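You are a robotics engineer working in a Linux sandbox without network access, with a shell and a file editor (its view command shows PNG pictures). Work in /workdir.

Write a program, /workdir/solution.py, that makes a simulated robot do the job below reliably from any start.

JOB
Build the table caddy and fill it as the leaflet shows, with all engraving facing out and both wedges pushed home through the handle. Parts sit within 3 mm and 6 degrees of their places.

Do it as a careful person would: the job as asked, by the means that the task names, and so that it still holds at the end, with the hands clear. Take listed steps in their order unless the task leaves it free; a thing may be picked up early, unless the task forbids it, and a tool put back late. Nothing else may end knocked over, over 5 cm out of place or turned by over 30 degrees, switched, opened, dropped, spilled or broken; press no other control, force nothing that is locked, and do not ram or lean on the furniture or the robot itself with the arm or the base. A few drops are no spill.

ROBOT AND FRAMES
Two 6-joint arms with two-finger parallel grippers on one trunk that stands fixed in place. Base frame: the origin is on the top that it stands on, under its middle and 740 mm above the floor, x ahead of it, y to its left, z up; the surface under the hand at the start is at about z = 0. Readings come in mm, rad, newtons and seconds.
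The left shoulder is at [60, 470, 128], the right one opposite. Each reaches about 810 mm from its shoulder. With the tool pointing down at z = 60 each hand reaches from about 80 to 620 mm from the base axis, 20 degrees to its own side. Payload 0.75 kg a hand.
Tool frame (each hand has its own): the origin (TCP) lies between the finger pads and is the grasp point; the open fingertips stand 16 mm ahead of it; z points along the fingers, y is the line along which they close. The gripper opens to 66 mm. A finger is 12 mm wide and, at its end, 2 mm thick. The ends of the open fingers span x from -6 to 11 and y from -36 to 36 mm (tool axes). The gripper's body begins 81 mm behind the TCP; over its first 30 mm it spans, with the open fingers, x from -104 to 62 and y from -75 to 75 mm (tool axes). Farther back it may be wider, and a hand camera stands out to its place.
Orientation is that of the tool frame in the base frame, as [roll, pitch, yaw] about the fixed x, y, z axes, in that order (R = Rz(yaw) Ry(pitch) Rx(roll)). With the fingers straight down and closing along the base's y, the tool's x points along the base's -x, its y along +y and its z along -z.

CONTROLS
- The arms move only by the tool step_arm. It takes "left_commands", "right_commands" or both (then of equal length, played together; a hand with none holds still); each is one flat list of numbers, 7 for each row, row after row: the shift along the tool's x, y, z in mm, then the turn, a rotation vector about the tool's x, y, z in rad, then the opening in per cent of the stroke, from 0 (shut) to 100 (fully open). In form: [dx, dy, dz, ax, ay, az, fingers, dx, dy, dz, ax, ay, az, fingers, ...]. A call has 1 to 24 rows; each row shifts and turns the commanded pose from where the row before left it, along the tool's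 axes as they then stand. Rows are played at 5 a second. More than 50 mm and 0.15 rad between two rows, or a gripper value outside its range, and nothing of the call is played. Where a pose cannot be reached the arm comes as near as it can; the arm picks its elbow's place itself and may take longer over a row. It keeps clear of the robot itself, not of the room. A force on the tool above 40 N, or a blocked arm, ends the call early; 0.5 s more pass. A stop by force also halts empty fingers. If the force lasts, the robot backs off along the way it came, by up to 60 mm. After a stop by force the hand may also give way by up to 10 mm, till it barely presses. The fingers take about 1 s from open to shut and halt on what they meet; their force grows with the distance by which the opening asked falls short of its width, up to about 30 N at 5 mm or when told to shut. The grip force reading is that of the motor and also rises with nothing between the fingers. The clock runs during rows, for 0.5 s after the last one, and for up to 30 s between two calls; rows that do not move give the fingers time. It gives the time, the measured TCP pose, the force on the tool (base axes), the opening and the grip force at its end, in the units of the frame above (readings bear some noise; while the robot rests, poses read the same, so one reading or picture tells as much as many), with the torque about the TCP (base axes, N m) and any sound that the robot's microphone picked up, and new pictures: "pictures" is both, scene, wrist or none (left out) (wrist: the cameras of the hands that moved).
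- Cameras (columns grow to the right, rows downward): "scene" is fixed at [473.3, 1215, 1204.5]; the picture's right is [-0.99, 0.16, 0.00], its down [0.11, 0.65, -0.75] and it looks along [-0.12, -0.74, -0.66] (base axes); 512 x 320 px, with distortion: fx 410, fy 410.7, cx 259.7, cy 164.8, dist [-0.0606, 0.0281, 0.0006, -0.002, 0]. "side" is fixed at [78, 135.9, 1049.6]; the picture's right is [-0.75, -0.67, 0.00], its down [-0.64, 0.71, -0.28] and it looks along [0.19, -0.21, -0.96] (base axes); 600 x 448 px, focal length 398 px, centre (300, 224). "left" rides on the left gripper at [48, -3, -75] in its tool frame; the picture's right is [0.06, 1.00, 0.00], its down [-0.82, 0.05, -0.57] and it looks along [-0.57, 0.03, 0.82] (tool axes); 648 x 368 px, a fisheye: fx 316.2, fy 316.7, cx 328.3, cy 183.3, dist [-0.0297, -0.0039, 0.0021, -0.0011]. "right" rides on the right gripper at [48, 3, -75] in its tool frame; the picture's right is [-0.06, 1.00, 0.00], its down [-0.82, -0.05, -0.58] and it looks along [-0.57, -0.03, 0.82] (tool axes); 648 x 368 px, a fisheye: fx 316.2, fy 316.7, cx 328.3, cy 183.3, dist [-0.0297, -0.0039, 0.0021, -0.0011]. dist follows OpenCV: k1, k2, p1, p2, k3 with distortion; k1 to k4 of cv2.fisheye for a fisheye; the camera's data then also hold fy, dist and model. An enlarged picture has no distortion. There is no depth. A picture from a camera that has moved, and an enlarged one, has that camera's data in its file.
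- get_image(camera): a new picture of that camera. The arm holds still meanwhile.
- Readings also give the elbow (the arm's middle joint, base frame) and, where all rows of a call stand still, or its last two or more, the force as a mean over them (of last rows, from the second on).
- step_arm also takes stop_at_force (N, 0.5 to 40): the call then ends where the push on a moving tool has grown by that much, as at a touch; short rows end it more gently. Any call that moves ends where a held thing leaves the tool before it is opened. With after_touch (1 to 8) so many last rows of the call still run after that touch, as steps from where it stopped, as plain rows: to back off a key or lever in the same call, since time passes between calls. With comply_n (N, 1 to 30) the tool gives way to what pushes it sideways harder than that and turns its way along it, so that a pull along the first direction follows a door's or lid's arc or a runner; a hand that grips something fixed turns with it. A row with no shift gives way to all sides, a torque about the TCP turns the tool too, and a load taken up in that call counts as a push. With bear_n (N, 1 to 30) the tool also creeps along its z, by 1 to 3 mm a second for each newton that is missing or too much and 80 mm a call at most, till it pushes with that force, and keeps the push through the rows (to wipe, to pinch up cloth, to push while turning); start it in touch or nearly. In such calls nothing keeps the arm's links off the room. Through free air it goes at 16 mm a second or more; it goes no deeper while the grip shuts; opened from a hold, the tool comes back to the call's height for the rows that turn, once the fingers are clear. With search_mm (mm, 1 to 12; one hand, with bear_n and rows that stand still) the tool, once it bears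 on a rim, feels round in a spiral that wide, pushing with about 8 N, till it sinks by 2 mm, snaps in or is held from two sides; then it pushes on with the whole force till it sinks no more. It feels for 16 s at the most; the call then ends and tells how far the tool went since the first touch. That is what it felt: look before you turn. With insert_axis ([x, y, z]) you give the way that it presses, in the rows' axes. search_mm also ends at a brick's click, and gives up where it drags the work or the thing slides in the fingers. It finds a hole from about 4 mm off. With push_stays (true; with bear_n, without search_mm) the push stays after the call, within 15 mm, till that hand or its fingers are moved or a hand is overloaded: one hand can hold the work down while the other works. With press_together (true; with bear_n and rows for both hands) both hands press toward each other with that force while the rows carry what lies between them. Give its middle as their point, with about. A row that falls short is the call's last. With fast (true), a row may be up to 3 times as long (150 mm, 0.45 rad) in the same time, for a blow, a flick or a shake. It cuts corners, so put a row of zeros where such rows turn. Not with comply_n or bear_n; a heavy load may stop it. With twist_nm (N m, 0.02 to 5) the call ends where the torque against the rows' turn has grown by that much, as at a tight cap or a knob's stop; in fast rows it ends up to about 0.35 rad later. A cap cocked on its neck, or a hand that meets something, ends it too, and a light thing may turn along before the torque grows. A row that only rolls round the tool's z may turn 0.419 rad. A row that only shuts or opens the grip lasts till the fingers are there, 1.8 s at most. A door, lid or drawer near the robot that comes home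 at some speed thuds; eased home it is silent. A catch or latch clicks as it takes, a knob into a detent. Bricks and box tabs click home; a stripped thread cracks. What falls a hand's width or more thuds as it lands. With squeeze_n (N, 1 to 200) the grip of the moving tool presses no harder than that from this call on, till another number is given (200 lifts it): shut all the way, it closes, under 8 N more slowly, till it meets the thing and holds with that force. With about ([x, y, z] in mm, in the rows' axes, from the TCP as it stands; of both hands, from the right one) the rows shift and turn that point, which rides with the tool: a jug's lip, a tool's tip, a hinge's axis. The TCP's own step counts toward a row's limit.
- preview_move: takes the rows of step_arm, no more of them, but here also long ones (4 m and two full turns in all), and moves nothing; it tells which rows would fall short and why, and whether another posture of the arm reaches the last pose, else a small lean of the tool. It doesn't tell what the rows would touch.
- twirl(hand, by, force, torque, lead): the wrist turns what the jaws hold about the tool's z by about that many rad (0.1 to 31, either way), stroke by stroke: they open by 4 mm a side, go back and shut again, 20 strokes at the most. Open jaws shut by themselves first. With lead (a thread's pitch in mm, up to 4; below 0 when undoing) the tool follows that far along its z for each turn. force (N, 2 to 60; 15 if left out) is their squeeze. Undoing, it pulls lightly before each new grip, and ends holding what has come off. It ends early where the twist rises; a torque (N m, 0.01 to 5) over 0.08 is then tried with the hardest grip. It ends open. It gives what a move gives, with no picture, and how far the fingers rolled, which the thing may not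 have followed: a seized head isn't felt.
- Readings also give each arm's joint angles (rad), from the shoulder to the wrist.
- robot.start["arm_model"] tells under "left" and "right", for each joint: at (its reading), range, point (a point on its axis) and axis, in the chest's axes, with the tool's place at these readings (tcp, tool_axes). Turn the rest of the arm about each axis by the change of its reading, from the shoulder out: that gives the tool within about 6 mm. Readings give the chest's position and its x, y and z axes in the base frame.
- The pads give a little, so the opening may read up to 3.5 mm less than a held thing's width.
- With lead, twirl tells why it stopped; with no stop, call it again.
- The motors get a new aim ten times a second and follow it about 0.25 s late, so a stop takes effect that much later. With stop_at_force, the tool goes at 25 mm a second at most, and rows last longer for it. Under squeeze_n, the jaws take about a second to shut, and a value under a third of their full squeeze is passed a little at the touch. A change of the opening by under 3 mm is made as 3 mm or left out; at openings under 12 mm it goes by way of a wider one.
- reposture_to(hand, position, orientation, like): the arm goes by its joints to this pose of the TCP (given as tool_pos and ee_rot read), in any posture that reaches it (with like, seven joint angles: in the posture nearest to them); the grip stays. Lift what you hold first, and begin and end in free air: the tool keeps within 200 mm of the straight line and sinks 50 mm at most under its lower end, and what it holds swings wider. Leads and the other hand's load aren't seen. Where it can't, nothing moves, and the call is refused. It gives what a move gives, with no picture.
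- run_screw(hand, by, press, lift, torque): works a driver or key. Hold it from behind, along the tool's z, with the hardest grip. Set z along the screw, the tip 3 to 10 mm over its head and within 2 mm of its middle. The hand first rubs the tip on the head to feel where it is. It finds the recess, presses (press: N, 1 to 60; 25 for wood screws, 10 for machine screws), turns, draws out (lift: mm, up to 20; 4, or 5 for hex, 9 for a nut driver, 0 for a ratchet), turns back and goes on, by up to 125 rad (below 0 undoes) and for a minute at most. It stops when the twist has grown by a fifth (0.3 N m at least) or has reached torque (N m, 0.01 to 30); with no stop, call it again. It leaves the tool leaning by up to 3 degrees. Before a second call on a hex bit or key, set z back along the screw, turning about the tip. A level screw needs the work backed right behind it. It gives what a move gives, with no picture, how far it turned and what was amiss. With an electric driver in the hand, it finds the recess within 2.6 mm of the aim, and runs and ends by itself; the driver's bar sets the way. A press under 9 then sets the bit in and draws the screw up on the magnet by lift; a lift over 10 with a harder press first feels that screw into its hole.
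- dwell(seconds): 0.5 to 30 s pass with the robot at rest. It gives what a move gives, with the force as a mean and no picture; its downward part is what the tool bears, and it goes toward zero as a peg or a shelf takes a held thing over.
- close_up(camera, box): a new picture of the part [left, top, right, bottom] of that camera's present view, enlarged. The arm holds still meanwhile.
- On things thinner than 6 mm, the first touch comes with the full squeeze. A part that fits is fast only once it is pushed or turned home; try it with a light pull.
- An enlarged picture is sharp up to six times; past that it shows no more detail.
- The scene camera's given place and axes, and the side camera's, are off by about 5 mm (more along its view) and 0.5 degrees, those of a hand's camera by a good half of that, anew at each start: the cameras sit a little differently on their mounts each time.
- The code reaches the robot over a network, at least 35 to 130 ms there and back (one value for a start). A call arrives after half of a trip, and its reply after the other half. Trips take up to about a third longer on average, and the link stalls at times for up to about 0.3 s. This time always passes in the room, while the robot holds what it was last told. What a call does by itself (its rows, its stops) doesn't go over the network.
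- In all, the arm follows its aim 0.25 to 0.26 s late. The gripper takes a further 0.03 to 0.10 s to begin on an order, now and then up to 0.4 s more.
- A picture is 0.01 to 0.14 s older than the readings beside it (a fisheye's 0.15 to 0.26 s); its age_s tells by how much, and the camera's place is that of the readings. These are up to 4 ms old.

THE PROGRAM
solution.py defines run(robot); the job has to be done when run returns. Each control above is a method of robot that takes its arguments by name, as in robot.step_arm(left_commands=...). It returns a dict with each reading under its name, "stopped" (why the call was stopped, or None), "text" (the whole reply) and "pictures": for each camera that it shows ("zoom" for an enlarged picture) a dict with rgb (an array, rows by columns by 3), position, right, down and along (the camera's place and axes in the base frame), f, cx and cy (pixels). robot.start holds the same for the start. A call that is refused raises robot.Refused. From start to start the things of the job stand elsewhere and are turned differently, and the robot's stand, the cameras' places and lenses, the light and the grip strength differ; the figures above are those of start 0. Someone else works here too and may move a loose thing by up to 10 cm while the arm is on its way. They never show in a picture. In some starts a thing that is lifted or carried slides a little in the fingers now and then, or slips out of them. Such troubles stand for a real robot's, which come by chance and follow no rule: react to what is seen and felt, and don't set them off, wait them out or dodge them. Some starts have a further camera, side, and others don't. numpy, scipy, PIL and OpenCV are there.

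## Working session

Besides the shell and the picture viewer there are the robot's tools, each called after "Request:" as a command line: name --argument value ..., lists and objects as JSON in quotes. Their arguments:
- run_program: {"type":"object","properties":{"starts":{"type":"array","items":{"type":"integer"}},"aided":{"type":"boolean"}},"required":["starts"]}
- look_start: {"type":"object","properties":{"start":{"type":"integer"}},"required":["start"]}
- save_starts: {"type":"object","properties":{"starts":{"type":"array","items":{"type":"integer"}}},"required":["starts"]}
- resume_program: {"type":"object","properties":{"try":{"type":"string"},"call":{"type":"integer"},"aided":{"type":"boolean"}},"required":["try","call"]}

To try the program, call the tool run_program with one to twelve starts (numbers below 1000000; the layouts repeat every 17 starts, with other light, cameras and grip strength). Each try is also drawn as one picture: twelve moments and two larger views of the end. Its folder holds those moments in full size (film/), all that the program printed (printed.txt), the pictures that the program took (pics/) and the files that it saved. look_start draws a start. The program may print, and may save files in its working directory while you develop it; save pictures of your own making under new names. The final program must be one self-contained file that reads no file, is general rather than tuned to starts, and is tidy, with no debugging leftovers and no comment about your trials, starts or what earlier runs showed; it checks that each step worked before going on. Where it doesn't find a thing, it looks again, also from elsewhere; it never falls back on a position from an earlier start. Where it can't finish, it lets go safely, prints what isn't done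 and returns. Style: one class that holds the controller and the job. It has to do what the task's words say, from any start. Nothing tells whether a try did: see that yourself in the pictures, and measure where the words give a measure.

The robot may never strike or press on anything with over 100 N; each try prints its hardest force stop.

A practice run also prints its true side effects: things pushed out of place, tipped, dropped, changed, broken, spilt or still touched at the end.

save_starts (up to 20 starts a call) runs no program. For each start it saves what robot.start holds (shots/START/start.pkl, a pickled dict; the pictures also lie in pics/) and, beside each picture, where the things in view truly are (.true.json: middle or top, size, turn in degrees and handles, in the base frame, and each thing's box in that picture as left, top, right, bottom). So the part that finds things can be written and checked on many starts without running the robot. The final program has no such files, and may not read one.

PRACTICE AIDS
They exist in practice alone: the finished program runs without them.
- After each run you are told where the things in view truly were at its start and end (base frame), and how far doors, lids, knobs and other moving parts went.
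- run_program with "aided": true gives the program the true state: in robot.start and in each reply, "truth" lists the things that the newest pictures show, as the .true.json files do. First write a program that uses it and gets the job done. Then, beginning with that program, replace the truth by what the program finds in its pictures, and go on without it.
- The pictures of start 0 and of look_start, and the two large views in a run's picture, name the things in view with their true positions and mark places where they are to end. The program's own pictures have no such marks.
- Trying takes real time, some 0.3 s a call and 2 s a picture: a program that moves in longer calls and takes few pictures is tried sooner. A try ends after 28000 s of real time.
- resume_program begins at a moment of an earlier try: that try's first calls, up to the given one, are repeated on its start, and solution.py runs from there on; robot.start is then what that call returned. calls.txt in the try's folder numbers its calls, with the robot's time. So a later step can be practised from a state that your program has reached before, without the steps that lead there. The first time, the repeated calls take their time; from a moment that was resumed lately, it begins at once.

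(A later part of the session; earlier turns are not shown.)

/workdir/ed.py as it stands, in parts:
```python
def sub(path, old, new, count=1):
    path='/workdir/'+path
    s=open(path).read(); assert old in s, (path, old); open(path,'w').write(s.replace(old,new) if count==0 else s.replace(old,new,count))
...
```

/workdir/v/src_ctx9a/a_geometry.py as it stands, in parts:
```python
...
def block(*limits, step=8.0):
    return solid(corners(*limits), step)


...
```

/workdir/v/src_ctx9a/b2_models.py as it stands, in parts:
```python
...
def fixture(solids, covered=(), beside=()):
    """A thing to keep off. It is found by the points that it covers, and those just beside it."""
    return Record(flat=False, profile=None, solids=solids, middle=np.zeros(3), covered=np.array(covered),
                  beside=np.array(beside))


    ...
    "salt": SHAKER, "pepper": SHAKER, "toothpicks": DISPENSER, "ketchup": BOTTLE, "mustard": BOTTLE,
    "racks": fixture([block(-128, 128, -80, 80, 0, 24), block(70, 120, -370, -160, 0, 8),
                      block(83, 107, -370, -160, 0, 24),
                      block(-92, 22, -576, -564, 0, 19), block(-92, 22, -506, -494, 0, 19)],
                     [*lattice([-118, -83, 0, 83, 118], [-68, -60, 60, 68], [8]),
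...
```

```bash
cd /workdir && cat src/a_geometry.py; cat ed.py dev.py aid.py dev_all.py dev_drop.py dev_res.py build.py
```

```text
"""Builds the table caddy and fills it.

The hand cameras fit outline models of the parts to their pictures. One Kalman filter holds the
poses of all things together with the calibration of both arms, so that every picture also tells
where the fingers truly are. Lengths are in mm, poses are 4 x 4 matrices, and a twist is a shift
followed by a rotation vector.
"""
import functools
import itertools
from types import SimpleNamespace as Record

import cv2
import numpy as np
from scipy.linalg import block_diag
from scipy.sparse.csgraph import dijkstra
from scipy.spatial import ConvexHull
from scipy.spatial.transform import Rotation

DEG = np.pi / 180
X, Y, Z = np.eye(3)


# ---------------------------------------------------------------- poses

def rot(vector):
    return cv2.Rodrigues(np.array(vector, float))[0]


def rotvec(R):
    axis = np.array([R[2, 1] - R[1, 2], R[0, 2] - R[2, 0], R[1, 0] - R[0, 1]]) / 2
    sine, cosine = np.linalg.norm(axis), (np.trace(R) - 1) / 2
    if cosine < -0.99:
        return Rotation.from_matrix(R).as_rotvec()
    return axis * np.arctan2(sine, cosine) / max(sine, 1e-12)


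def pose(R=None, p=(0, 0, 0)):
    T = np.eye(4)
    T[:3, 3] = p
    if R is not None:
        T[:3, :3] = R
    return T


def shift(x=0.0, y=0.0, z=0.0):
    return pose(None, (x, y, z))


def turn(axis, degrees):
    return pose(rot(np.eye(3)["xyz".index(axis)] * degrees * DEG))


def inv(T):
    return pose(T[:3, :3].T, -T[:3, :3].T @ T[:3, 3])


def apply(T, points):
    return np.asarray(points, float) @ T[:3, :3].T + T[:3, 3]


def screw(twist):
    return pose(rot(twist[3:]), rot(twist[3:] / 2) @ twist[:3])


def gap(A, B):
    """The step from pose A to pose B, in A's axes."""
    D = inv(A) @ B
    return np.r_[D[:3, 3], rotvec(D[:3, :3])]


def span(A, B):
    """How far apart two poses are, counting a turn by the way it moves a hand's length."""
    step = gap(A, B)
    return np.linalg.norm(step[:3]) + 150 * np.linalg.norm(step[3:])


def blend(A, B, share):
    step = gap(A, B) * share
    return A @ pose(rot(step[3:]), step[:3])


def adjoint(T):
    R, (x, y, z) = T[:3, :3], T[:3, 3]
    A = np.zeros((6, 6))
    A[:3, :3] = A[3:, 3:] = R
    A[:3, 3:] = np.array([[0, -z, y], [z, 0, -x], [-y, x, 0]]) @ R
    return A


def unit(v):
    return v / (np.linalg.norm(v, axis=-1, keepdims=True) + 1e-12)


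def heading(v):
    return np.arctan2(v[1], v[0]) / DEG


DOWN = turn("y", 180)
UPRIGHT = turn("x", 90)


# ---------------------------------------------------------------- convex solids

def lattice(xs, ys, zs):
    return np.array(list(itertools.product(xs, ys, zs)), float)


def corners(x0, x1, y0, y1, z0, z1):
    return lattice((x0, x1), (y0, y1), (z0, z1))


def solid(points, step=8.0):
    """A convex solid: ten bounding planes, and points along its edges."""
    points = np.unique(np.array(points, float), axis=0)
    planes = np.unique(np.round(ConvexHull(points).equations, 6) + 0.0, axis=0)
    on = np.abs(points @ planes[:, :3].T + planes[:, 3]) < 1e-2
    rim = [np.linspace(points[i], points[j], int(np.linalg.norm(points[i] - points[j]) / step) + 2)
           for i, j in itertools.combinations(range(len(points)), 2) if (on[i] & on[j]).sum() >= 2]
    return Record(planes=np.resize(planes, (10, 4)), points=np.unique(np.vstack(rim), axis=0))


def block(*limits, step=8.0):
    return solid(corners(*limits), step)


def column(radius, z0, z1, top=None):
    angles = np.arange(8) * 45 * DEG
    return solid([(1.04 * r * np.cos(a), 1.04 * r * np.sin(a), z)
                  for r, z in ((radius, z0), (top or radius, z1)) for a in angles])


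def placed(T, solids):
    """The planes of solids that stand at T, as an array of solids by planes by 4."""
    return np.array([s.planes for s in solids]) @ inv(T)


def gather(parts):
    """The planes and the points of (pose, solids) pairs."""
    return Record(planes=np.vstack([placed(T, solids) for T, solids in parts]),
                  points=np.vstack([apply(T, s.points) for T, solids in parts for s in solids]))


def distances(planes, points):
    """How far each point lies outside the nearest solid."""
    flat = planes.reshape(-1, 4).astype(np.float32)
    heights = flat[:, :3] @ points.T.astype(np.float32) + flat[:, 3:]
    return heights.reshape(len(planes), 10, len(points)).max(1).min(0)


def first_cuts(planes, eye, points, margin):
    """The share of the way from the eye to each point that is free of solids."""
    start = (planes[..., :3] @ eye + planes[..., 3] - margin)[..., None]
    end = planes[..., :3] @ points.T + planes[..., 3:] - margin
    near = ~((start > 0) & (end > 0)).any(1).all(1)
    start, end = start[near], end[near]
    where = start / np.where(np.abs(start - end) < 1e-9, 1e-9, start - end)
    enter = np.where(start > end, where, 0).max(1)
    leave = np.where(start < end, where, 1).min(1)
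    return np.where(enter < leave, enter, 1).min(0, initial=1)


def blocked(planes, eye, points, margin):
    return first_cuts(planes, eye, points, margin) < 1


def rest_heights(planes, points):
    """How far each of some clouds of points has to be raised to rest on the solids or on the table."""
    eye = np.r_[np.median(points[:, 0, :2], axis=0), 1e5]
    steps = np.arange(-250, 251, 5.0)
    heights = np.array([1 - first_cuts(planes, eye, lattice([eye[0] + step], eye[1] + steps, [0]), 0)
                        for step in steps]) * eye[2]
    index = np.clip((points[..., :2] - eye[:2] + 252.5) // 5, 0, 100).astype(int)
    return (heights[index[..., 0], index[..., 1]] - points[..., 2]).max(1)


# ---------------------------------------------------------------- the arms

HANDS = ("left", "right")
OTHER = {"left": "right", "right": "left"}
SHOULDER = {"left": np.array([60.0, 470, 128]), "right": np.array([60.0, -470, 128])}
ELBOW, FOREARM, TOOL = np.array([59.55, 0, 300]), 300.0, 199.7
JOINT_LOW = np.array([-2.6, -1.3, 0.42, -2.3, 0.25, -3.0])
JOINT_HIGH = np.array([2.6, 1.18, 2.9, 2.3, 2.15, 3.0])
STROKE = 66.0
TIP, PAD = 16.0, 2.5

FINGER = solid([*corners(-3.5, 8.5, 0, 2, TIP, TIP), *corners(-26, 32, 5, 29, -40, -58)], 4.0)
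PALM = [block(-22, 27, -75, 75, -96, -76), block(-20, 25, -48, 48, -76, -56),
        block(-108, -55, -27, 27, -137, -86), block(42, 64, -13, 13, -98, -76),
        block(-60, 27, -35, 35, -205, -96, step=20)]
UPPER_ARM = [block(-35, 80, -45, 45, 60, 335, step=40)]
LOWER_ARM = [block(-32, 32, -38, 38, -30, FOREARM + 25, step=25)]


def arm_frames(hand, q):
    """The frames of the six joints and of the tool."""
    frames, T = [], pose(None, SHOULDER[hand])
    for angle, axis, link in zip(q, (2, 1, 1, 2, 1, 2), (0, 0, ELBOW, (0, 0, FOREARM), 0, 0)):
        T = T @ pose(rot(np.eye(3)[axis] * angle), link)
        frames.append(T)
    return frames + [T @ shift(z=TOOL)]


def arm_joints(hand, T):
    """The joint angles for a tool pose, with the elbow up and the wrist bent forward."""
    x, y, z = T[:3, 3] - TOOL * T[:3, 2] - SHOULDER[hand]
    upper, crook = np.linalg.norm(ELBOW), np.arctan2(ELBOW[0], ELBOW[2])
    cosine = (x * x + y * y + z * z - upper ** 2 - FOREARM ** 2) / (2 * upper * FOREARM)
    bend = np.arccos(np.clip(cosine, -1, 1))
    waist = np.arctan2(y, x)
    lean = (np.arctan2(np.hypot(x, y), z) - crook
            - np.arctan2(FOREARM * np.sin(bend), upper + FOREARM * np.cos(bend)))
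    M = (rot((0, 0, waist)) @ rot((0, lean + bend + crook, 0))).T @ T[:3, :3]
    return np.array([waist, lean, bend + crook, np.arctan2(M[1, 2], M[0, 2]),
                     np.arccos(np.clip(M[2, 2], -1, 1)), np.arctan2(M[2, 1], -M[2, 0])])


def joint_twists(frames):
    """The tool's twist about the base's origin for a turn of each joint."""
    axes = np.array([T[:3, k] for T, k in zip(frames, (2, 1, 1, 2, 1, 2))])
    return np.vstack([np.cross([T[:3, 3] for T in frames[:6]], axes).T, axes.T])


def joint_loads(frames, twists):
    """The moment of the arm's weight about each joint, in kg m."""
    masses = np.array([apply(frames[1], ELBOW / 2), apply(frames[2], (0, 0, FOREARM / 2)),
                       apply(frames[6], (-10, 0, -110))])
    rise = twists[2] + masses[:, 1:2] * twists[3] - masses[:, 0:1] * twists[4]
    carried = np.array([[1, 1, 0, 0, 0, 0], [1, 1, 1, 0, 0, 0], [1, 1, 1, 1, 1, 1]])
    return -0.8 * (rise * carried).sum(0) / 1000


def gripper(tool, opening):
    """The (pose, solids) pairs of a gripper, the fingers first."""
    return [(tool @ np.diag([1.0, side, 1, 1]) @ shift(y=opening / 2), [FINGER]) for side in (1, -1)] + [(tool, PALM)]


@functools.lru_cache
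def empty_gripper(opening):
    return gather(gripper(np.eye(4), opening))


def links(hand, q):
    frames = arm_frames(hand, q)
    return [(frames[1], UPPER_ARM), (frames[2], LOWER_ARM)]


def sub(path, old, new, count=1):
    path='/workdir/'+path
    s=open(path).read(); assert old in s, (path, old); open(path,'w').write(s.replace(old,new) if count==0 else s.replace(old,new,count))
def between(path, first, after, new):
    """replace from the text `first` up to (not including) the text `after`"""
    path='/workdir/'+path
    s=open(path).read(); a=s.index(first); b=s.index(after,a) if after else len(s); open(path,'w').write(s[:a]+new+s[b:])
A,B,M,C,D,E,F='src/a_geometry.py src/b_shapes.py src/b2_models.py src/c_pictures.py src/d_estimate.py src/e_motion.py src/f_handling.py'.split()
import sys,os,pickle,time,traceback,copy
sys.path.insert(0,'/workdir')
from job import *
import job
np.set_printoptions(precision=2,suppress=True,linewidth=170)
def deg(g): return np.r_[g[:3],np.degrees(g[3:])]
def xyz(T): return np.r_[T[:3,3],Rotation.from_matrix(T[:3,:3]).as_euler('xyz',degrees=True)]
class Spy:
    def __init__(s,r): s.r=r; s.start=r.start; s.Refused=r.Refused; s.calls=0; s.last=None
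    def __getattr__(s,n):
        def call(**k): s.calls+=1; s.last=getattr(s.r,n)(**k); return s.last
        return call
class Dev(CaddyJob):
    def __init__(s,robot,resume=None):
        robot=Spy(robot); s.n=0; s.logf=open('log.txt','w'); os.makedirs('views',exist_ok=True)
        if resume:
            s.restore(resume); s.robot=robot; robot.calls=getattr(s,'calls',0); s.take(robot.start)
        else: super().__init__(robot)
    def accept(s,f): s.state,s.cov=f.state,f.cov
    def log(s,*a): print(f"[{s.reply['time']:.0f}]",*a,file=s.logf,flush=True)
    def memory(s):
        if s.robot is not None: s.calls=s.robot.calls
        d={k:v for k,v in s.__dict__.items() if k not in('robot','logf','views','scans')}
        d['reply']={k:v for k,v in s.reply.items() if k!='pictures'}
        d['things']={n:Record(**{**t.__dict__,'shape':None if t.shape is SHAPES.get(n) else t.shape}) for n,t in s.things.items()}
        return d
    def restore(s,d):
        if isinstance(d,str): d=pickle.load(open(d,'rb'))
        if isinstance(d,tuple): d=d[0]
        s.anchor={}; s.scans=[]; s.unexplored={}; s.snags=[]; s.__dict__.update(copy.deepcopy(d))
        for n,t in s.things.items(): t.shape=t.shape or SHAPES.get(n)
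    def mark(s,tag):
        s.calls=s.robot.calls
        pickle.dump(s.memory(),open(f'mark_{tag}.pkl','wb')); s.log('MARK',tag,'call',s.calls)
    def take(s,reply):
        super().take(reply)
        if reply.get('stopped') or 'short' in reply.get('text',''): s.log('STOP',reply['stopped'],[l for l in reply['text'].split('\n') if not l.startswith(('left_','right_','chest','time'))])
    def snap(s,hand,points=None):
        v=super().snap(hand,points); s.n+=1; v.n=s.n
        pic=list(s.robot.last['pictures'].values())[0]
        pickle.dump((s.memory(),pic,hand),open(f'views/{s.n:03d}.pkl','wb')); return v
    def fit(s,view,names,rough=False):
        t=time.process_time(); f=super().fit(view,names,rough)
        s.log('fit',view.n,view.hand,'rough' if rough else '',{n:(round(float(v),2),f.count[n]) for n,v in f.share.items()},f'{time.process_time()-t:.2f}s')
        if s.robot is not None: cv2.imwrite(f'views/{view.n:03d}.jpg',s.draw(view,names,f.state))
        return f
    def draw(s,view,names,state=None,scale=1):
        state=s.state if state is None else state
        im=np.ascontiguousarray(view.rgb[...,::-1].clip(0,255).astype(np.uint8))
        if scale!=1: im=cv2.resize(im,None,fx=scale,fy=scale,interpolation=cv2.INTER_CUBIC)
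        cam=s.where(view.hand+' camera',state)
        for n,(P,T,N,K) in s.visible_edges(view,names,state).items():
            p=(project(view,apply(inv(cam)@s.where(n,state),P))+0.5)*scale-0.5
            for q,k in zip(p,K): cv2.circle(im,tuple(np.round(q*16).astype(int).tolist()),12,[(0,0,255),(255,0,255),(0,255,0),(255,255,0),(255,128,0)][k],-1,cv2.LINE_AA,4)
        cv2.putText(im,f'{view.n} {view.hand} t{s.reply["time"]:.0f}',(3,14),0,0.5,(0,255,255),1)
        return im
    def calib(s):
        for h in HANDS:
            e=s.state[s.slots[h]]; s.log(h,'off',np.degrees(e[:6]),'flex',np.degrees(e[7:11]),'mount',deg(s.state[s.slots[h+' camera']]),'+-',np.sqrt(np.diag(s.cov)[s.slots[h+' camera']])[:3],'play',deg(s.state[s.slots[h+' play']]))
def load(run,n):
    """offline: the job's memory and the view as they were at picture n"""
    d,pic,hand=pickle.load(open(f'/workdir/runs/{run}/views/{n:03d}.pkl','rb'))
    j=Dev.__new__(Dev); j.restore(d); j.robot=None; j.logf=sys.stdout
    v=make_view(pic,hand); v.n=n; return j,v
from dev import *
class Aid(Dev):
    NAMES={'ketchup bottle':'ketchup','mustard bottle':'mustard','salt shaker':'salt','pepper shaker':'pepper','toothpick dispenser':'toothpicks'}
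    def search(s,name,wrong):
        t=time.process_time(); r=super().search(name,wrong); s.log('SEARCH',name,round(r[0],2),apply(r[1],SHAPES[name].middle).round(),round(heading(r[1][:3,0])),'up' if r[1][2,2]>.5 else 'lying',len(s.scans),f'{time.process_time()-t:.1f}s'); return r
    def confirm(s,name,T,hand=None):
        ok=super().confirm(name,T,hand); T=s.where(name); s.log('CONFIRM',name,bool(ok),apply(T,SHAPES[name].middle).round(1),round(heading(T[:3,0]),1),'tilt',round(np.degrees(np.arccos(np.clip(T[2,2],-1,1))),1)); return ok
    def scan(s,*a,**k):
        n=len(s.scans); super().scan(*a,**k)
        if len(s.scans)>n: s.scans[-1].n=s.n; s.log('scan',s.n,a)
    def truth(s,*names):
        for t in s.robot.last.get('truth',[]):
            if any(n in t['name'] for n in names): s.log('   truth',t['name'],t['centre'],t['yaw'],t['tilt'])
    def run_in(s,hand,goal,back):
        super().run_in(hand,goal,back)
        T=s.where(hand); s.log('   run',hand,'err',T[:3,3]-goal[:3,3],np.degrees(rotvec(T[:3,:3]@goal[:3,:3].T)),'q',np.degrees(arm_joints(hand,T)-arm_joints(hand,goal)),'F',s.reply[hand+'_wrist_force'])
    def miss(s,*a):
        m=super().miss(*a); s.log('      miss',round(m,2)); return m
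    def rel(s,name,place=None):
        s.log(name,'vs place',deg(gap(ON_BASE[name] if place is None else place,s.relative(name,'base'))).round(1))
    def enter(s,name,seat,gate,side,aside,look):
        ok=super().enter(name,seat,gate,side,aside,look); s.log('ENTER',name,gate.level,gate.tilt*side,ok,s.offset(name,seat(gate.level)).ravel().round(1),'F',s.reply[s.things[name].parent+'_wrist_force']); return ok
    def sink(s,name,seat,level,look):
        ok=super().sink(name,seat,level,look); s.log('SINK',name,level,ok,s.offset(name,seat(level)).ravel().round(1),'F',s.reply[s.things[name].parent+'_wrist_force'],'base',xyz(s.where('base'))[[0,1,5]].round()); return ok
    def choose_grasp(s,hand,name,choices,here,goal,ignore=()):
        t=time.process_time(); r=super().choose_grasp(hand,name,choices,here,goal,ignore)
        if r[1] is None: s.log('GRASP none',hand,name,len(choices),f'{time.process_time()-t:.1f}s'); return r
        ends=[T@r[1].pose for T in (here,None if goal is None else goal@inv(r[2])) if T is not None]
        s.log('GRASP',hand,name,round(r[0],1),'w',r[1].width,'at',apply(r[1].pose,[PAD,0,TIP]).round(),'q',*[np.degrees(arm_joints(hand,A)).round() for A in ends],'z',*[A[:3,2] for A in ends],f'{time.process_time()-t:.1f}s')
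        return r
    def seize(s,hand,name,*a):
        super().seize(hand,name,*a); s.log('SEIZED',hand,name,'opening',s.reply[hand+'_opening'])
    def meeting(s,name,choices):
        t=time.process_time(); g,T=super().meeting(name,choices); s.log('MEET',name,len(choices),apply(g.pose,[PAD,0,TIP]).round(),xyz(T).round(),f'{time.process_time()-t:.1f}s'); return g,T
    def search_fallen(s,name,last,wrong):
        t=time.process_time(); r=super().search_fallen(name,last,wrong); s.log('FALLEN',name,round(r[0],2),apply(r[1],SHAPES[name].middle).round(),'n',r[1][:3,2],'x',r[1][:3,0],len(s.scans),f'{time.process_time()-t:.1f}s')
        pickle.dump((s.memory(),name,last,wrong,[c.n for c in s.scans]),open(f'fallen_{s.n:03d}.pkl','wb')); return r
    def rescue(s,name,goal):
        ok=super().rescue(name,goal); s.log('RESCUE',name,ok); return ok
    def watch(s,hand,points,*a,**k):
        ok=super().watch(hand,points,*a,**k); d=points.mean(0)-s.where(hand+' camera')[:3,3]
        s.log('watch',hand,[round(float(x)) for x in a[:4]],ok,'got',round(heading(d)),round(np.degrees(np.arccos(-unit(d)[2]))),round(np.linalg.norm(d))); return ok
    def realign(s,hand):
        a=s.read[hand]; super().realign(hand); s.log('realign',hand,round(span(a,s.read[hand]),1),hand in s.adrift)
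    def face(s,view,name):
        ink=super().face(view,name); s.log('INK',name,view.n,round(ink,3))
    def check(s,name,swing):
        ok=super().check(name,swing); s.log('CHECK',name,swing,ok,apply(s.where(name),SHAPES[name].middle).round(1),'n',s.where(name)[:3,2]); return ok
    def at_home(s,name):
        ok=super().at_home(name); s.rel(name); s.log('HOME' if ok else 'NOTE not home',name); return ok
    def pick(s,hand,name,*a):
        super().pick(hand,name,*a); s.mark('held_'+name.replace(' ','_'))
    def install(s,name):
        super().install(name); s.mark(name.replace(' ','_'))
    def survey(s):
        super().survey(); s.calib(); s.mark('surveyed')
    def put_aside(s,name,depth=0):
        s.log('NOTE aside',name); super().put_aside(name,depth)
    def slide_base(s):
        ok=super().slide_base(); s.log('BASE',ok,xyz(s.where('base'))[[0,1,5]].round())
        if ok: s.mark('based')
        return ok
    def recover(s):
        if sys.exc_info()[0]: s.log('NOTE',sys.exc_info()[1],'|',' '.join(f.name for f in traceback.extract_tb(sys.exc_info()[2])[1:])); s.mark(f'trouble{s.robot.calls}')
        super().recover()
    def guarded(s,f):
        try: f()
        except Exception: s.log(traceback.format_exc())
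        s.log('cpu',round(time.process_time()))

class Dropper(Aid):
    """practice: lets each listed thing fall once while it is carried"""
    TRUE={'first':'','second':'','end wall':'end wall','long wall':'engraved','handle':'handle','deck':'deck','wedge':'wedge','plaque':'plaque','salt':'salt','pepper':'pepper','toothpicks':'toothpick','ketchup':'ketchup','mustard':'mustard'}
    def arm_drops(s,names,seed):
        s.drops=set(names); s.dice=np.random.default_rng(seed); s.cut=None
    def set_in(s,name):
        if name in getattr(s,'drops',()):
            s.drops.discard(name); s.cut=(name,min(s.dice.uniform(0.25,1.25),1.0))
        super().set_in(name)
    def play(s,hand,aims,rest=0,**o):
        if getattr(s,'cut',None) and s.carried(hand) and len(aims)>2:
            (name,f),s.cut=s.cut,None; k=max(int(f*len(aims)),2)
            super().play(hand,aims[:k-1],0 if f<1 else 3)
            s.opening[hand]=min(s.grasp[hand].width+9,66)
            try: super().play(hand,aims[k-1:k+1],2)
            except RuntimeError: pass
            s.opening[hand]=0; s.reply[hand+'_opening']=0
            s.dropped=name; s.log('NOTE DROP',name,round(f,2),xyz(s.where(name)).round())
            raise RuntimeError('dropped')
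        super().play(hand,aims,rest,**o)
    def snap(s,hand,points=None):
        v=super().snap(hand,points)
        if getattr(s,'dropped',None) and points is None:
            key=[w for k,w in s.TRUE.items() if w and k in s.dropped]
            s.truth(*key)
        return v
    def rescue(s,name,goal):
        s.dropped=None; return super().rescue(name,goal)
    def install(s,name):
        try: super().install(name)
        except RuntimeError as e:
            if name not in (*WEDGES,*CONDIMENTS,'plaque'): raise
            s.log('NOTE FAILED',name,e)
def find_mark(robot,pattern):
    import glob
    for f in sorted(glob.glob('/workdir/runs/'+pattern)):
        d=pickle.load(open(f,'rb'))
        if abs(d['reply']['time']-robot.start['time'])<0.3 and np.allclose(d['reply']['left_tool_pos'],robot.start['left_tool_pos'],atol=2): return f
def go_on(j,names):
    try:
        for name in names:
            if name==WEDGES[0] and span(j.relative('plaque','racks'),SPARE_SLOT)>30: j.rack_plaque()
            j.install(name)
    except RuntimeError as e: j.log('NOTE FAILED',e); print('failed',e)
    j.recover(); j.park('left'); j.park('right')
import sys
sys.path.insert(0,'/workdir')
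from aid import *
def run(robot):
    j=Aid(robot)
    j.guarded(j.do_job)
import sys
sys.path.insert(0,'/workdir')
from aid import *
def run(robot):
    j=Dropper(robot)
    j.arm_drops(ORDER,int(abs(robot.start['left_tool_pos'][0])*10))
    j.guarded(j.do_job)
import sys
sys.path.insert(0,'/workdir')
from aid import *
def run(robot):
    j=Dropper(robot,find_mark(robot,'041*/mark_deck.pkl'))
    j.arm_drops(ORDER,int(robot.start['time']))
    j.guarded(lambda: go_on(j,ORDER[6:]))
import glob,sys
src=''.join(open(f).read() for f in sorted(glob.glob('/workdir/src/*.py'),key=lambda f:(f.split('/')[-1][0],f.split('/')[-1][1]!='_',f)))
open('/workdir/job.py','w').write(src)
if len(sys.argv)>1: open('/workdir/solution.py','w').write(src)
```

```bash
cd /workdir && cp -r src v/src_ctx10a && cat >> ed.py <<'EOF'
G,H='src/g_finding.py','src/h_job.py'
EOF
python3 - <<'EOF'
from ed import *
sub(M,'''fixture([block(-128, 128, -80, 80, 0, 24), block(70, 120, -370, -160, 0, 8),
                      block(83, 107, -370, -160, 0, 24),
''','''fixture([block(-128, 128, -85, 85, 0, 8),
                      *(block(x - 12, x + 12, -85, 85, 0, 24) for x in range(-110, 111, 55)),
                      block(70, 120, -370, -160, 0, 8), block(83, 107, -370, -160, 0, 24),
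''')
EOF
python3 build.py && cp dev_all.py solution.py && cat lg.py sm.py t7.py t5.py t9.py; df -h /workdir | tail -1; du -sh runs; free -m
```

```text
# lg.py RUN [pattern] : condensed log
import sys,re
pat=sys.argv[2] if len(sys.argv)>2 else 'ENTER|SINK|STOP|Error|vs place|File'
import glob
for f in sorted(glob.glob(f'/workdir/runs/{sys.argv[1]}*/log.txt')):
    print('==',f.split('/')[-2])
    for l in open(f):
        if re.search(pat,l): print(re.sub(r' +',' ',l.rstrip())[:230])
# sm.py RUNNO : one line per part: attempts (E/e = entered or not, S/s = sank or not), time, errors
import sys,re,glob
for f in sorted(glob.glob(f'/workdir/runs/{sys.argv[1]}*/log.txt'),key=lambda f:int(re.findall(r'start(\d+)',f)[0])):
    out=[]; cur=None; last=''
    for l in open(f):
        m=re.match(r'\[(\d+)\] (ENTER|SINK) (.*?) [\d.]+ (?:-?[\d.]+ )?(True|False)',l)
        if m:
            if m[3]!=cur: cur=m[3]; out.append(' '+''.join(w[:3].capitalize() for w in cur.split()[:2])+':')
            c=m[2][0]; out.append(c if m[4]=='True' else c.lower())
        if re.match(r'\w*Error',l) or re.search(r'\] (STOP|NOTE)',l): out.append(' <'+l.strip()[:150]+'>')
        if l[0]=='[': last=l.split(']')[0][1:]
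    print(f.split('/')[-2],last+'s',''.join(out))
from aid import *
j=Aid.__new__(Aid); j.restore('/workdir/runs/041_start39/mark_trouble784.pkl'); j.robot=None; j.logf=sys.stdout
name='salt'; hand='right'; how=HANDLING[name]
goal=j.tool_for(name,j.seat(name)@shift(*(how.gates[0].level + 25) * how.back))
print(np.degrees(arm_joints(hand,goal)),j.reach(hand,goal),np.degrees(j.true_joints(hand)),np.degrees(j.state[j.slots[hand]][:6]))
print(deg(gap(j.relative(name,hand),inv(j.grasp[hand].pose))), xyz(j.relative(name,hand)))
print(j.room_at(hand,goal,j.body(hand),j.obstacles(hand)))
# offline smoke test of rescue with the kinematic stand-in
import os; os.makedirs('/tmp/w',exist_ok=True); os.chdir('/tmp/w')
from aid import *
from fake import Fake
class T(Aid):
    def look(s,*a,**k): s.missing=set(); return set()
    def holds(s,h): return True
    def mark(s,t): pass
    def run_in(s,*a): CaddyJob.run_in(s,*a)
    def miss(s,*a): return CaddyJob.miss(s,*a)
for name,lie in [('handle',shift(215,60,13.3)@turn('z',170)),('first end wall',shift(300,130,2.8)@turn('z',20)),('near long wall',shift(330,250,27)@turn('z',20)@turn('y',180)),('first wedge',shift(360,-20,2.8)@turn('z',20)),('plaque',shift(250,-100,2.8)@turn('z',200))]:
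    j=T(Fake(0)); j.unexplored={}; j.put('base',SITE,np.zeros(6)); j.put('racks',shift(350,245),np.zeros(6)); j.put('walls',np.eye(4),np.zeros(6),'racks'); j.put('leaflet',shift(600,40),np.zeros(6))
    for n in ORDER[:ORDER.index(name)]: j.put(n,ON_BASE[n],np.zeros(6),'base')
    j.put(name,lie,np.zeros(6)); j.logf=sys.stdout
    for h in HANDS: j.park(h)
    try: j.rescue(name,j.seat(name))
    except RuntimeError as e: print('ERR',e)
# t9.py RUN FALLEN_N [repeats] : offline fallen search on a run's scans
from t4 import *
run,n=sys.argv[1],int(sys.argv[2])
mem,name,last,wrong,ns=pickle.load(open(f'runs/{run}/fallen_{n:03d}.pkl','rb'))
S=[rescan(run,k) for k in ns[-8:]]; j=S[-1][0]; j.scans=[s[2] for s in S]
for k in range(int(sys.argv[3]) if len(sys.argv)>3 else 3):
    t=time.process_time(); sc,T=j.search_fallen(name,last,[]); print(name,round(sc,2),apply(T,SHAPES[name].middle).round(1),T[:3,2],T[:3,0],f'{time.process_time()-t:.1f}s')
ims=[]
for jj,v,s in S[:6]:
    jj.put(name,T,np.zeros(6)); ims.append(jj.draw(v,[name]))
mont(ims,3 if len(ims)>4 else 2,'v/a.png',1)
/dev/vda        252G   14G   69G  17% /
12G	runs
               total        used        free      shared  buff/cache   available
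Mem:            3984         385        3586          13         267        3599
Swap:              0           0           0
```

Request:
run_program --starts '[35,37,57,41,42,61]' --aided true

```text
start 35: the program ran to its end; ended at 2101 s after 1157 calls; force stops 0; side effects: none; picture: runs/045_start35/film.png
truly, at the start (base frame, mm): caddy base middle [211.0, 57.0, 5.0], turned -91.0 degrees; caddy end wall middle [190.0, 295.0, 40.0], turned -90.0 degrees; engraved caddy wall middle [300.0, 295.0, 37.0], turned -90.0 degrees; caddy end wall middle [245.0, 295.0, 40.0], turned -90.0 degrees; engraved caddy wall middle [355.0, 295.0, 37.0], turned -90.0 degrees; caddy handle middle [410.0, 295.0, 75.0], turned -90.0 degrees; ketchup bottle middle [503.0, -330.0, 73.0], turned -72.0 degrees; mustard bottle middle [496.0, -191.0, 73.0], turned 78.0 degrees; salt shaker middle [458.0, -467.0, 44.0], turned -108.0 degrees; pepper shaker middle [393.0, -265.0, 44.0], turned -115.0 degrees; toothpick dispenser middle [106.0, -142.0, 44.0], turned -102.0 degrees; caddy deck middle [265.0, -240.0, 23.0], turned -90.0 degrees; caddy wedge middle [395.0, 13.0, 24.0], turned -90.0 degrees; caddy wedge middle [395.0, -52.0, 24.0], turned -90.0 degrees; menu plaque middle [395.0, 100.0, 64.0], turned -90.0 degrees; caddy leaflet middle [549.0, 89.0, 133.0], turned -90.0 degrees
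truly, at the end (base frame, mm): caddy base middle [218.0, 18.0, 5.0], turned -180.0 degrees; caddy end wall middle [314.0, 18.0, 34.0], turned -90.0 degrees; engraved caddy wall middle [218.0, -39.0, 31.0], turned 0.0 degrees; caddy end wall middle [122.0, 18.0, 34.0], turned -90.0 degrees; engraved caddy wall middle [218.0, 74.0, 31.0], turned 180.0 degrees; caddy handle middle [218.0, 18.0, 69.0], turned 0.0 degrees; ketchup bottle middle [285.0, -10.0, 84.0], turned 25.0 degrees; mustard bottle middle [153.0, -10.0, 84.0], turned -147.0 degrees; salt shaker middle [285.0, 47.0, 55.0], turned -66.0 degrees; pepper shaker middle [154.0, 46.0, 55.0], turned -14.0 degrees; toothpick dispenser middle [219.0, -18.0, 54.0], turned -25.0 degrees; caddy deck middle [218.0, 18.0, 63.0], turned -180.0 degrees; caddy wedge middle [194.0, 19.0, 82.0], turned -90.0 degrees; caddy wedge middle [242.0, 19.0, 82.0], turned -90.0 degrees; menu plaque middle [218.0, 66.0, 67.0], turned -180.0 degrees; caddy leaflet middle [549.0, 89.0, 133.0], turned -90.0 degrees

start 37: the program ran to its end; ended at 2319 s after 1342 calls; force stops 0; side effects: none; picture: runs/045_start37/film.png
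truly, at the start (base frame, mm): caddy base middle [194.0, -79.0, 5.0], turned -29.0 degrees; caddy end wall middle [190.0, 195.0, 40.0], turned -90.0 degrees; engraved caddy wall middle [300.0, 195.0, 37.0], turned -90.0 degrees; caddy end wall middle [245.0, 195.0, 40.0], turned -90.0 degrees; engraved caddy wall middle [355.0, 195.0, 37.0], turned -90.0 degrees; caddy handle middle [410.0, 195.0, 75.0], turned -90.0 degrees; ketchup bottle middle [201.0, -594.0, 73.0], turned -132.0 degrees; mustard bottle middle [383.0, -552.0, 73.0], turned 131.0 degrees; salt shaker middle [566.0, -514.0, 44.0], turned 27.0 degrees; pepper shaker middle [414.0, -239.0, 44.0], turned 66.0 degrees; toothpick dispenser middle [531.0, -310.0, 44.0], turned -9.0 degrees; caddy deck middle [265.0, -340.0, 23.0], turned -90.0 degrees; caddy wedge middle [395.0, -87.0, 24.0], turned -90.0 degrees; caddy wedge middle [395.0, -152.0, 24.0], turned -90.0 degrees; menu plaque middle [395.0, 0.0, 64.0], turned -90.0 degrees; caddy leaflet middle [559.0, -31.0, 133.0], turned -89.0 degrees
truly, at the end (base frame, mm): caddy base middle [216.0, 8.0, 5.0], turned 0.0 degrees; caddy end wall middle [312.0, 8.0, 34.0], turned -90.0 degrees; engraved caddy wall middle [216.0, -48.0, 31.0], turned 1.0 degrees; caddy end wall middle [120.0, 7.0, 34.0], turned -90.0 degrees; engraved caddy wall middle [216.0, 64.0, 31.0], turned -180.0 degrees; caddy handle middle [216.0, 8.0, 69.0], turned 0.0 degrees; ketchup bottle middle [283.0, -21.0, 84.0], turned -61.0 degrees; mustard bottle middle [151.0, -22.0, 84.0], turned -160.0 degrees; salt shaker middle [282.0, 36.0, 55.0], turned 64.0 degrees; pepper shaker middle [150.0, 36.0, 55.0], turned -160.0 degrees; toothpick dispenser middle [218.0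, -30.0, 54.0], turned -37.0 degrees; caddy deck middle [216.0, 7.0, 63.0], turned -180.0 degrees; caddy wedge middle [192.0, 8.0, 82.0], turned -90.0 degrees; caddy wedge middle [240.0, 8.0, 82.0], turned -90.0 degrees; menu plaque middle [216.0, 54.0, 67.0], turned -180.0 degrees

start 57: the program ran to its end; ended at 2362 s after 1216 calls; force stops 0; side effects: none; picture: runs/045_start57/film.png
truly, at the start (base frame, mm): caddy base middle [195.0, -42.0, 5.0], turned -95.0 degrees; caddy end wall middle [240.0, 245.0, 40.0], turned -90.0 degrees; engraved caddy wall middle [350.0, 245.0, 37.0], turned -90.0 degrees; caddy end wall middle [295.0, 245.0, 40.0], turned -90.0 degrees; engraved caddy wall middle [405.0, 245.0, 37.0], turned -90.0 degrees; caddy handle middle [460.0, 245.0, 75.0], turned -90.0 degrees; ketchup bottle middle [337.0, 15.0, 73.0], turned 16.0 degrees; mustard bottle middle [365.0, 97.0, 73.0], turned 63.0 degrees; salt shaker middle [209.0, -469.0, 44.0], turned 28.0 degrees; pepper shaker middle [491.0, -248.0, 44.0], turned 155.0 degrees; toothpick dispenser middle [350.0, -578.0, 44.0], turned -80.0 degrees; caddy deck middle [315.0, -290.0, 23.0], turned -90.0 degrees; caddy wedge middle [445.0, -37.0, 24.0], turned -90.0 degrees; caddy wedge middle [445.0, -102.0, 24.0], turned -90.0 degrees; menu plaque middle [445.0, 50.0, 64.0], turned -90.0 degrees; caddy leaflet middle [607.0, 18.0, 133.0], turned -92.0 degrees
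truly, at the end (base frame, mm): caddy base middle [224.0, 19.0, 5.0], turned -177.0 degrees; caddy end wall middle [320.0, 24.0, 34.0], turned -87.0 degrees; engraved caddy wall middle [227.0, -37.0, 31.0], turned 3.0 degrees; caddy end wall middle [128.0, 14.0, 34.0], turned -87.0 degrees; engraved caddy wall middle [221.0, 75.0, 31.0], turned -177.0 degrees; caddy handle middle [224.0, 19.0, 69.0], turned 3.0 degrees; ketchup bottle middle [293.0, -5.0, 84.0], turned -158.0 degrees; mustard bottle middle [161.0, -13.0, 84.0], turned 54.0 degrees; salt shaker middle [289.0, 52.0, 55.0], turned -118.0 degrees; pepper shaker middle [158.0, 44.0, 55.0], turned -48.0 degrees; toothpick dispenser middle [227.0, -19.0, 54.0], turned 129.0 degrees; caddy deck middle [224.0, 19.0, 63.0], turned -177.0 degrees; caddy wedge middle [200.0, 19.0, 82.0], turned -87.0 degrees; caddy wedge middle [248.0, 21.0, 82.0], turned -87.0 degrees; menu plaque middle [222.0, 65.0, 67.0], turned -177.0 degrees

start 41: the program ran to its end; ended at 2577 s after 1414 calls; force stops 0; side effects: none; picture: runs/045_start41/film.png
truly, at the start (base frame, mm): caddy base middle [195.0, 27.0, 5.0], turned -22.0 degrees; caddy end wall middle [240.0, 295.0, 40.0], turned -90.0 degrees; engraved caddy wall middle [350.0, 295.0, 37.0], turned -90.0 degrees; caddy end wall middle [295.0, 295.0, 40.0], turned -90.0 degrees; engraved caddy wall middle [405.0, 295.0, 37.0], turned -90.0 degrees; caddy handle middle [460.0, 295.0, 75.0], turned -90.0 degrees; ketchup bottle middle [631.0, -218.0, 73.0], turned 4.0 degrees; mustard bottle middle [393.0, -60.0, 73.0], turned 88.0 degrees; salt shaker middle [488.0, -155.0, 44.0], turned -13.0 degrees; pepper shaker middle [195.0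, -204.0, 44.0], turned -85.0 degrees; toothpick dispenser middle [413.0, -338.0, 44.0], turned -73.0 degrees; caddy deck middle [315.0, -240.0, 23.0], turned -90.0 degrees; caddy wedge middle [445.0, 13.0, 24.0], turned -90.0 degrees; caddy wedge middle [445.0, -52.0, 24.0], turned -90.0 degrees; menu plaque middle [445.0, 100.0, 64.0], turned -90.0 degrees; caddy leaflet middle [604.0, 106.0, 133.0], turned -92.0 degrees
truly, at the end (base frame, mm): caddy base middle [228.0, 20.0, 5.0], turned 6.0 degrees; caddy end wall middle [323.0, 30.0, 34.0], turned -84.0 degrees; engraved caddy wall middle [234.0, -36.0, 31.0], turned 6.0 degrees; caddy end wall middle [132.0, 10.0, 34.0], turned -84.0 degrees; engraved caddy wall middle [222.0, 75.0, 31.0], turned -174.0 degrees; caddy handle middle [228.0, 20.0, 69.0], turned 6.0 degrees; ketchup bottle middle [298.0, -1.0, 84.0], turned 85.0 degrees; mustard bottle middle [166.0, -16.0, 84.0], turned 99.0 degrees; salt shaker middle [291.0, 55.0, 55.0], turned 141.0 degrees; pepper shaker middle [161.0, 41.0, 55.0], turned -6.0 degrees; toothpick dispenser middle [233.0, -16.0, 54.0], turned 17.0 degrees; caddy deck middle [228.0, 19.0, 63.0], turned -174.0 degrees; caddy wedge middle [204.0, 18.0, 82.0], turned -84.0 degrees; caddy wedge middle [252.0, 23.0, 82.0], turned -84.0 degrees; menu plaque middle [222.0, 66.0, 67.0], turned -174.0 degrees; caddy leaflet middle [604.0, 106.0, 133.0], turned -92.0 degrees

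start 42: the program ran to its end; ended at 2574 s after 1221 calls; force stops 0; side effects: tc deck is still touched; picture: runs/045_start42/film.png
truly, at the start (base frame, mm): caddy base middle [214.0, -71.0, 5.0], turned -32.0 degrees; caddy end wall middle [240.0, 245.0, 40.0], turned -90.0 degrees; engraved caddy wall middle [350.0, 245.0, 37.0], turned -90.0 degrees; caddy end wall middle [295.0, 245.0, 40.0], turned -90.0 degrees; engraved caddy wall middle [405.0, 245.0, 37.0], turned -90.0 degrees; caddy handle middle [460.0, 245.0, 75.0], turned -90.0 degrees; ketchup bottle middle [427.0, -198.0, 73.0], turned -115.0 degrees; mustard bottle middle [561.0, -242.0, 73.0], turned 0.0 degrees; salt shaker middle [497.0, -388.0, 44.0], turned -108.0 degrees; pepper shaker middle [338.0, -531.0, 44.0], turned -107.0 degrees; toothpick dispenser middle [388.0, -316.0, 44.0], turned -14.0 degrees; caddy deck middle [236.0, -239.0, 19.0], turned -105.0 degrees; caddy wedge middle [445.0, -37.0, 24.0], turned -90.0 degrees; caddy wedge middle [445.0, -102.0, 24.0], turned -90.0 degrees; menu plaque middle [445.0, 50.0, 64.0], turned -90.0 degrees; caddy leaflet middle [599.0, 59.0, 133.0], turned -88.0 degrees
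truly, at the end (base frame, mm): caddy base middle [231.0, 15.0, 5.0], turned -1.0 degrees; caddy end wall middle [327.0, 12.0, 34.0], turned -91.0 degrees; engraved caddy wall middle [230.0, -41.0, 31.0], turned -1.0 degrees; caddy end wall middle [135.0, 16.0, 34.0], turned -91.0 degrees; engraved caddy wall middle [232.0, 71.0, 31.0], turned 179.0 degrees; caddy handle middle [236.0, 45.0, 63.0], turned -20.0 degrees; ketchup bottle middle [427.0, -198.0, 73.0], turned -115.0 degrees; mustard bottle middle [561.0, -242.0, 73.0], turned 0.0 degrees; salt shaker middle [497.0, -388.0, 44.0], turned -108.0 degrees; pepper shaker middle [338.0, -531.0, 44.0], turned -107.0 degrees; toothpick dispenser middle [388.0, -316.0, 44.0], turned -14.0 degrees; caddy deck middle [346.0, -413.0, 282.0], turned 20.0 degrees; caddy wedge middle [445.0, -37.0, 24.0], turned -90.0 degrees; caddy wedge middle [445.0, -102.0, 24.0], turned -90.0 degrees; menu plaque middle [445.0, 50.0, 64.0], turned -90.0 degrees
Stopped, since the deck isn't found. Not in place: deck, second wedge, first wedge, salt, pepper, toothpicks, ketchup, mustard, plaque.

start 61: the program ran to its end; ended at 1916 s after 1069 calls; force stops 0; side effects: none; picture: runs/045_start61/film.png
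truly, at the start (base frame, mm): caddy base middle [199.0, -98.0, 5.0], turned -86.0 degrees; caddy end wall middle [190.0, 195.0, 40.0], turned -90.0 degrees; engraved caddy wall middle [300.0, 195.0, 37.0], turned -90.0 degrees; caddy end wall middle [245.0, 195.0, 40.0], turned -90.0 degrees; engraved caddy wall middle [355.0, 195.0, 37.0], turned -90.0 degrees; caddy handle middle [410.0, 195.0, 75.0], turned -90.0 degrees; ketchup bottle middle [382.0, -510.0, 73.0], turned 110.0 degrees; mustard bottle middle [389.0, -228.0, 73.0], turned -94.0 degrees; salt shaker middle [411.0, -394.0, 44.0], turned 88.0 degrees; pepper shaker middle [182.0, -549.0, 44.0], turned -39.0 degrees; toothpick dispenser middle [381.0, -449.0, 44.0], turned 88.0 degrees; caddy deck middle [265.0, -340.0, 23.0], turned -90.0 degrees; caddy wedge middle [395.0, -87.0, 24.0], turned -90.0 degrees; caddy wedge middle [395.0, -152.0, 24.0], turned -90.0 degrees; menu plaque middle [395.0, 0.0, 64.0], turned -90.0 degrees; size block middle [250.0, 830.0, 71.0], turned -82.0 degrees
truly, at the end (base frame, mm): caddy base middle [221.0, 18.0, 5.0], turned -1.0 degrees; caddy end wall middle [317.0, 16.0, 34.0], turned -91.0 degrees; engraved caddy wall middle [220.0, -39.0, 31.0], turned -1.0 degrees; caddy end wall middle [125.0, 20.0, 34.0], turned -91.0 degrees; engraved caddy wall middle [222.0, 73.0, 31.0], turned 179.0 degrees; caddy handle middle [221.0, 18.0, 69.0], turned -1.0 degrees; ketchup bottle middle [287.0, -11.0, 84.0], turned -129.0 degrees; mustard bottle middle [155.0, -9.0, 84.0], turned -67.0 degrees; salt shaker middle [288.0, 45.0, 55.0], turned 99.0 degrees; pepper shaker middle [156.0, 48.0, 55.0], turned 130.0 degrees; toothpick dispenser middle [222.0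, -18.0, 54.0], turned -124.0 degrees; caddy deck middle [221.0, 18.0, 63.0], turned 179.0 degrees; caddy wedge middle [197.0, 19.0, 82.0], turned -91.0 degrees; caddy wedge middle [245.0, 19.0, 82.0], turned -91.0 degrees; menu plaque middle [221.0, 65.0, 67.0], turned 179.0 degrees
```

```bash
cd /workdir && python3 sm.py 045 | cut -c1-2500; grep -n "MARK far_long" runs/045_start42/log.txt
```

```text
045_start35 2101s  Han:ES FirEnd:eES SecEnd:ES NeaLon:ESSES FarLon:ESSeeEsES Dec:ESS Pla:ESS SecWed:ESS FirWed:ESS Sal:ESS Pep:ESS Too:eEsESS Ket:EsESS Mus:ESS Pla:ESS
045_start37 2319s  Han:eES FirEnd:eES SecEnd:ES NeaLon:ESSES FarLon:ESSES Dec:ESS Pla:ESS SecWed:eeESS FirWed:ESS Sal:ESS <[1276] NOTE the pepper isn't where it was | step fetch pick pick seize seize close_on look> <[1300] NOTE the pepper isn't where it was | step fetch pick pick seize seize close_on look> <[1327] NOTE the pepper isn't where it was | step fetch pick pick seize seize close_on look> Pep:ESseeeeeeeeeee <[1676] NOTE the pepper doesn't go in | step set_in>ESSESS Too:ESS Ket:ESS Mus:ESS Pla:ESS
045_start41 2577s  <[166] NOTE aside mustard> Mus:ESS <[226] NOTE the base isn't where it was | slide_base slide_base close_on look> Han:eES FirEnd:ES SecEnd:ES NeaLon:ESSeEsEsEsEsESSES FarLon:ESSES Dec:ESS Pla:ESS SecWed:eeeeESS FirWed:eESS Sal:ESS Pep:eeeeEsESS Too:ESS Ket:ESS Mus:ESS Pla:ESS
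045_start42 2574s  Han:ES FirEnd:ES SecEnd:ES NeaLon:ESSES FarLon:ESSES <[748] STOP stopped in row 19 (right hand): the held thing left the tool; the commanded pose is now the measured one ["right joints allow a turn about > <[748] NOTE the right arm was stopped: stopped in row 19 (right hand): the held thing left the tool; the commanded pose is now the measured one | step > <[777] NOTE not home deck> Dec:eeee <[931] STOP None ['right hand out of reach, approached as far as the arm can: row 1 (row 1: joint 5 at its end (1 is at the shoulder); short by 5.0 mm > <[932] STOP None ['right hand out of reach, approached as far as the arm can: row 1 (row 1: joint 5 at its end (1 is at the shoulder); short by 8.0 mm > <[933] STOP None ['right hand out of reach, approached as far as the arm can: row 2 (row 2: joint 5 at its end (1 is at the shoulder); short by 29.0 mm> <[933] NOTE the right arm was stopped: None | step set_in lower <genexpr> <genexpr> passes enter enter settle run_in run_in play>ESsESsEsEsESsEsEsESsESsESsEsESs <[1512] NOTE the deck doesn't go in | step set_in>ESsEsEsEsEsESsES <[2008] STOP stopped in row 2 (right hand): the held thing left the tool; the commanded pose is now the measured one ["right joints allow a turn about > <[2008] NOTE the right arm was stopped: stopped in row 2 (right hand): the held thing left the tool; the commanded pose is now the measured one | step > <[2298] NOTE the deck isn't found | locate find> <[2567] NOTE the deck isn't found | locate find>
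045_start57 2362s  <[174] NOTE aside ketchup> Ket:ESS <[237] NOTE aside mustard> Mus:ESS <[366] STOP stopped in row 4 (left hand): the held thing left the tool; the commanded pose is now the measured one ["left joints allow a turn about the> <[366] NOTE the left arm was stopped: stopped in row 4 (left hand): the held thing left the tool; the commanded pose is now the measured one | step set> Han:ES FirEnd:ES SecEnd:ES NeaLon:ESSES FarLon:ESSeES Dec:ESS Pla:ESS SecWed:ESS FirWed:ESS Sal:eEsESS Pep:ESS Too:ESS Ket:ESS Mus:ESS Pla:ESS
045_start61 1916s  Han:EsEsES FirEnd:ES SecEnd:ES NeaLon:ESSES FarLon:ESSeES Dec:EsESS Pla:ESS SecWed:ESS FirWed:ESS Sal:ESS Pep:ESS Too:ESS Ket:ESS Mus:ESS Pla:ESS
445:[703] MARK far_long_wall call 383
```

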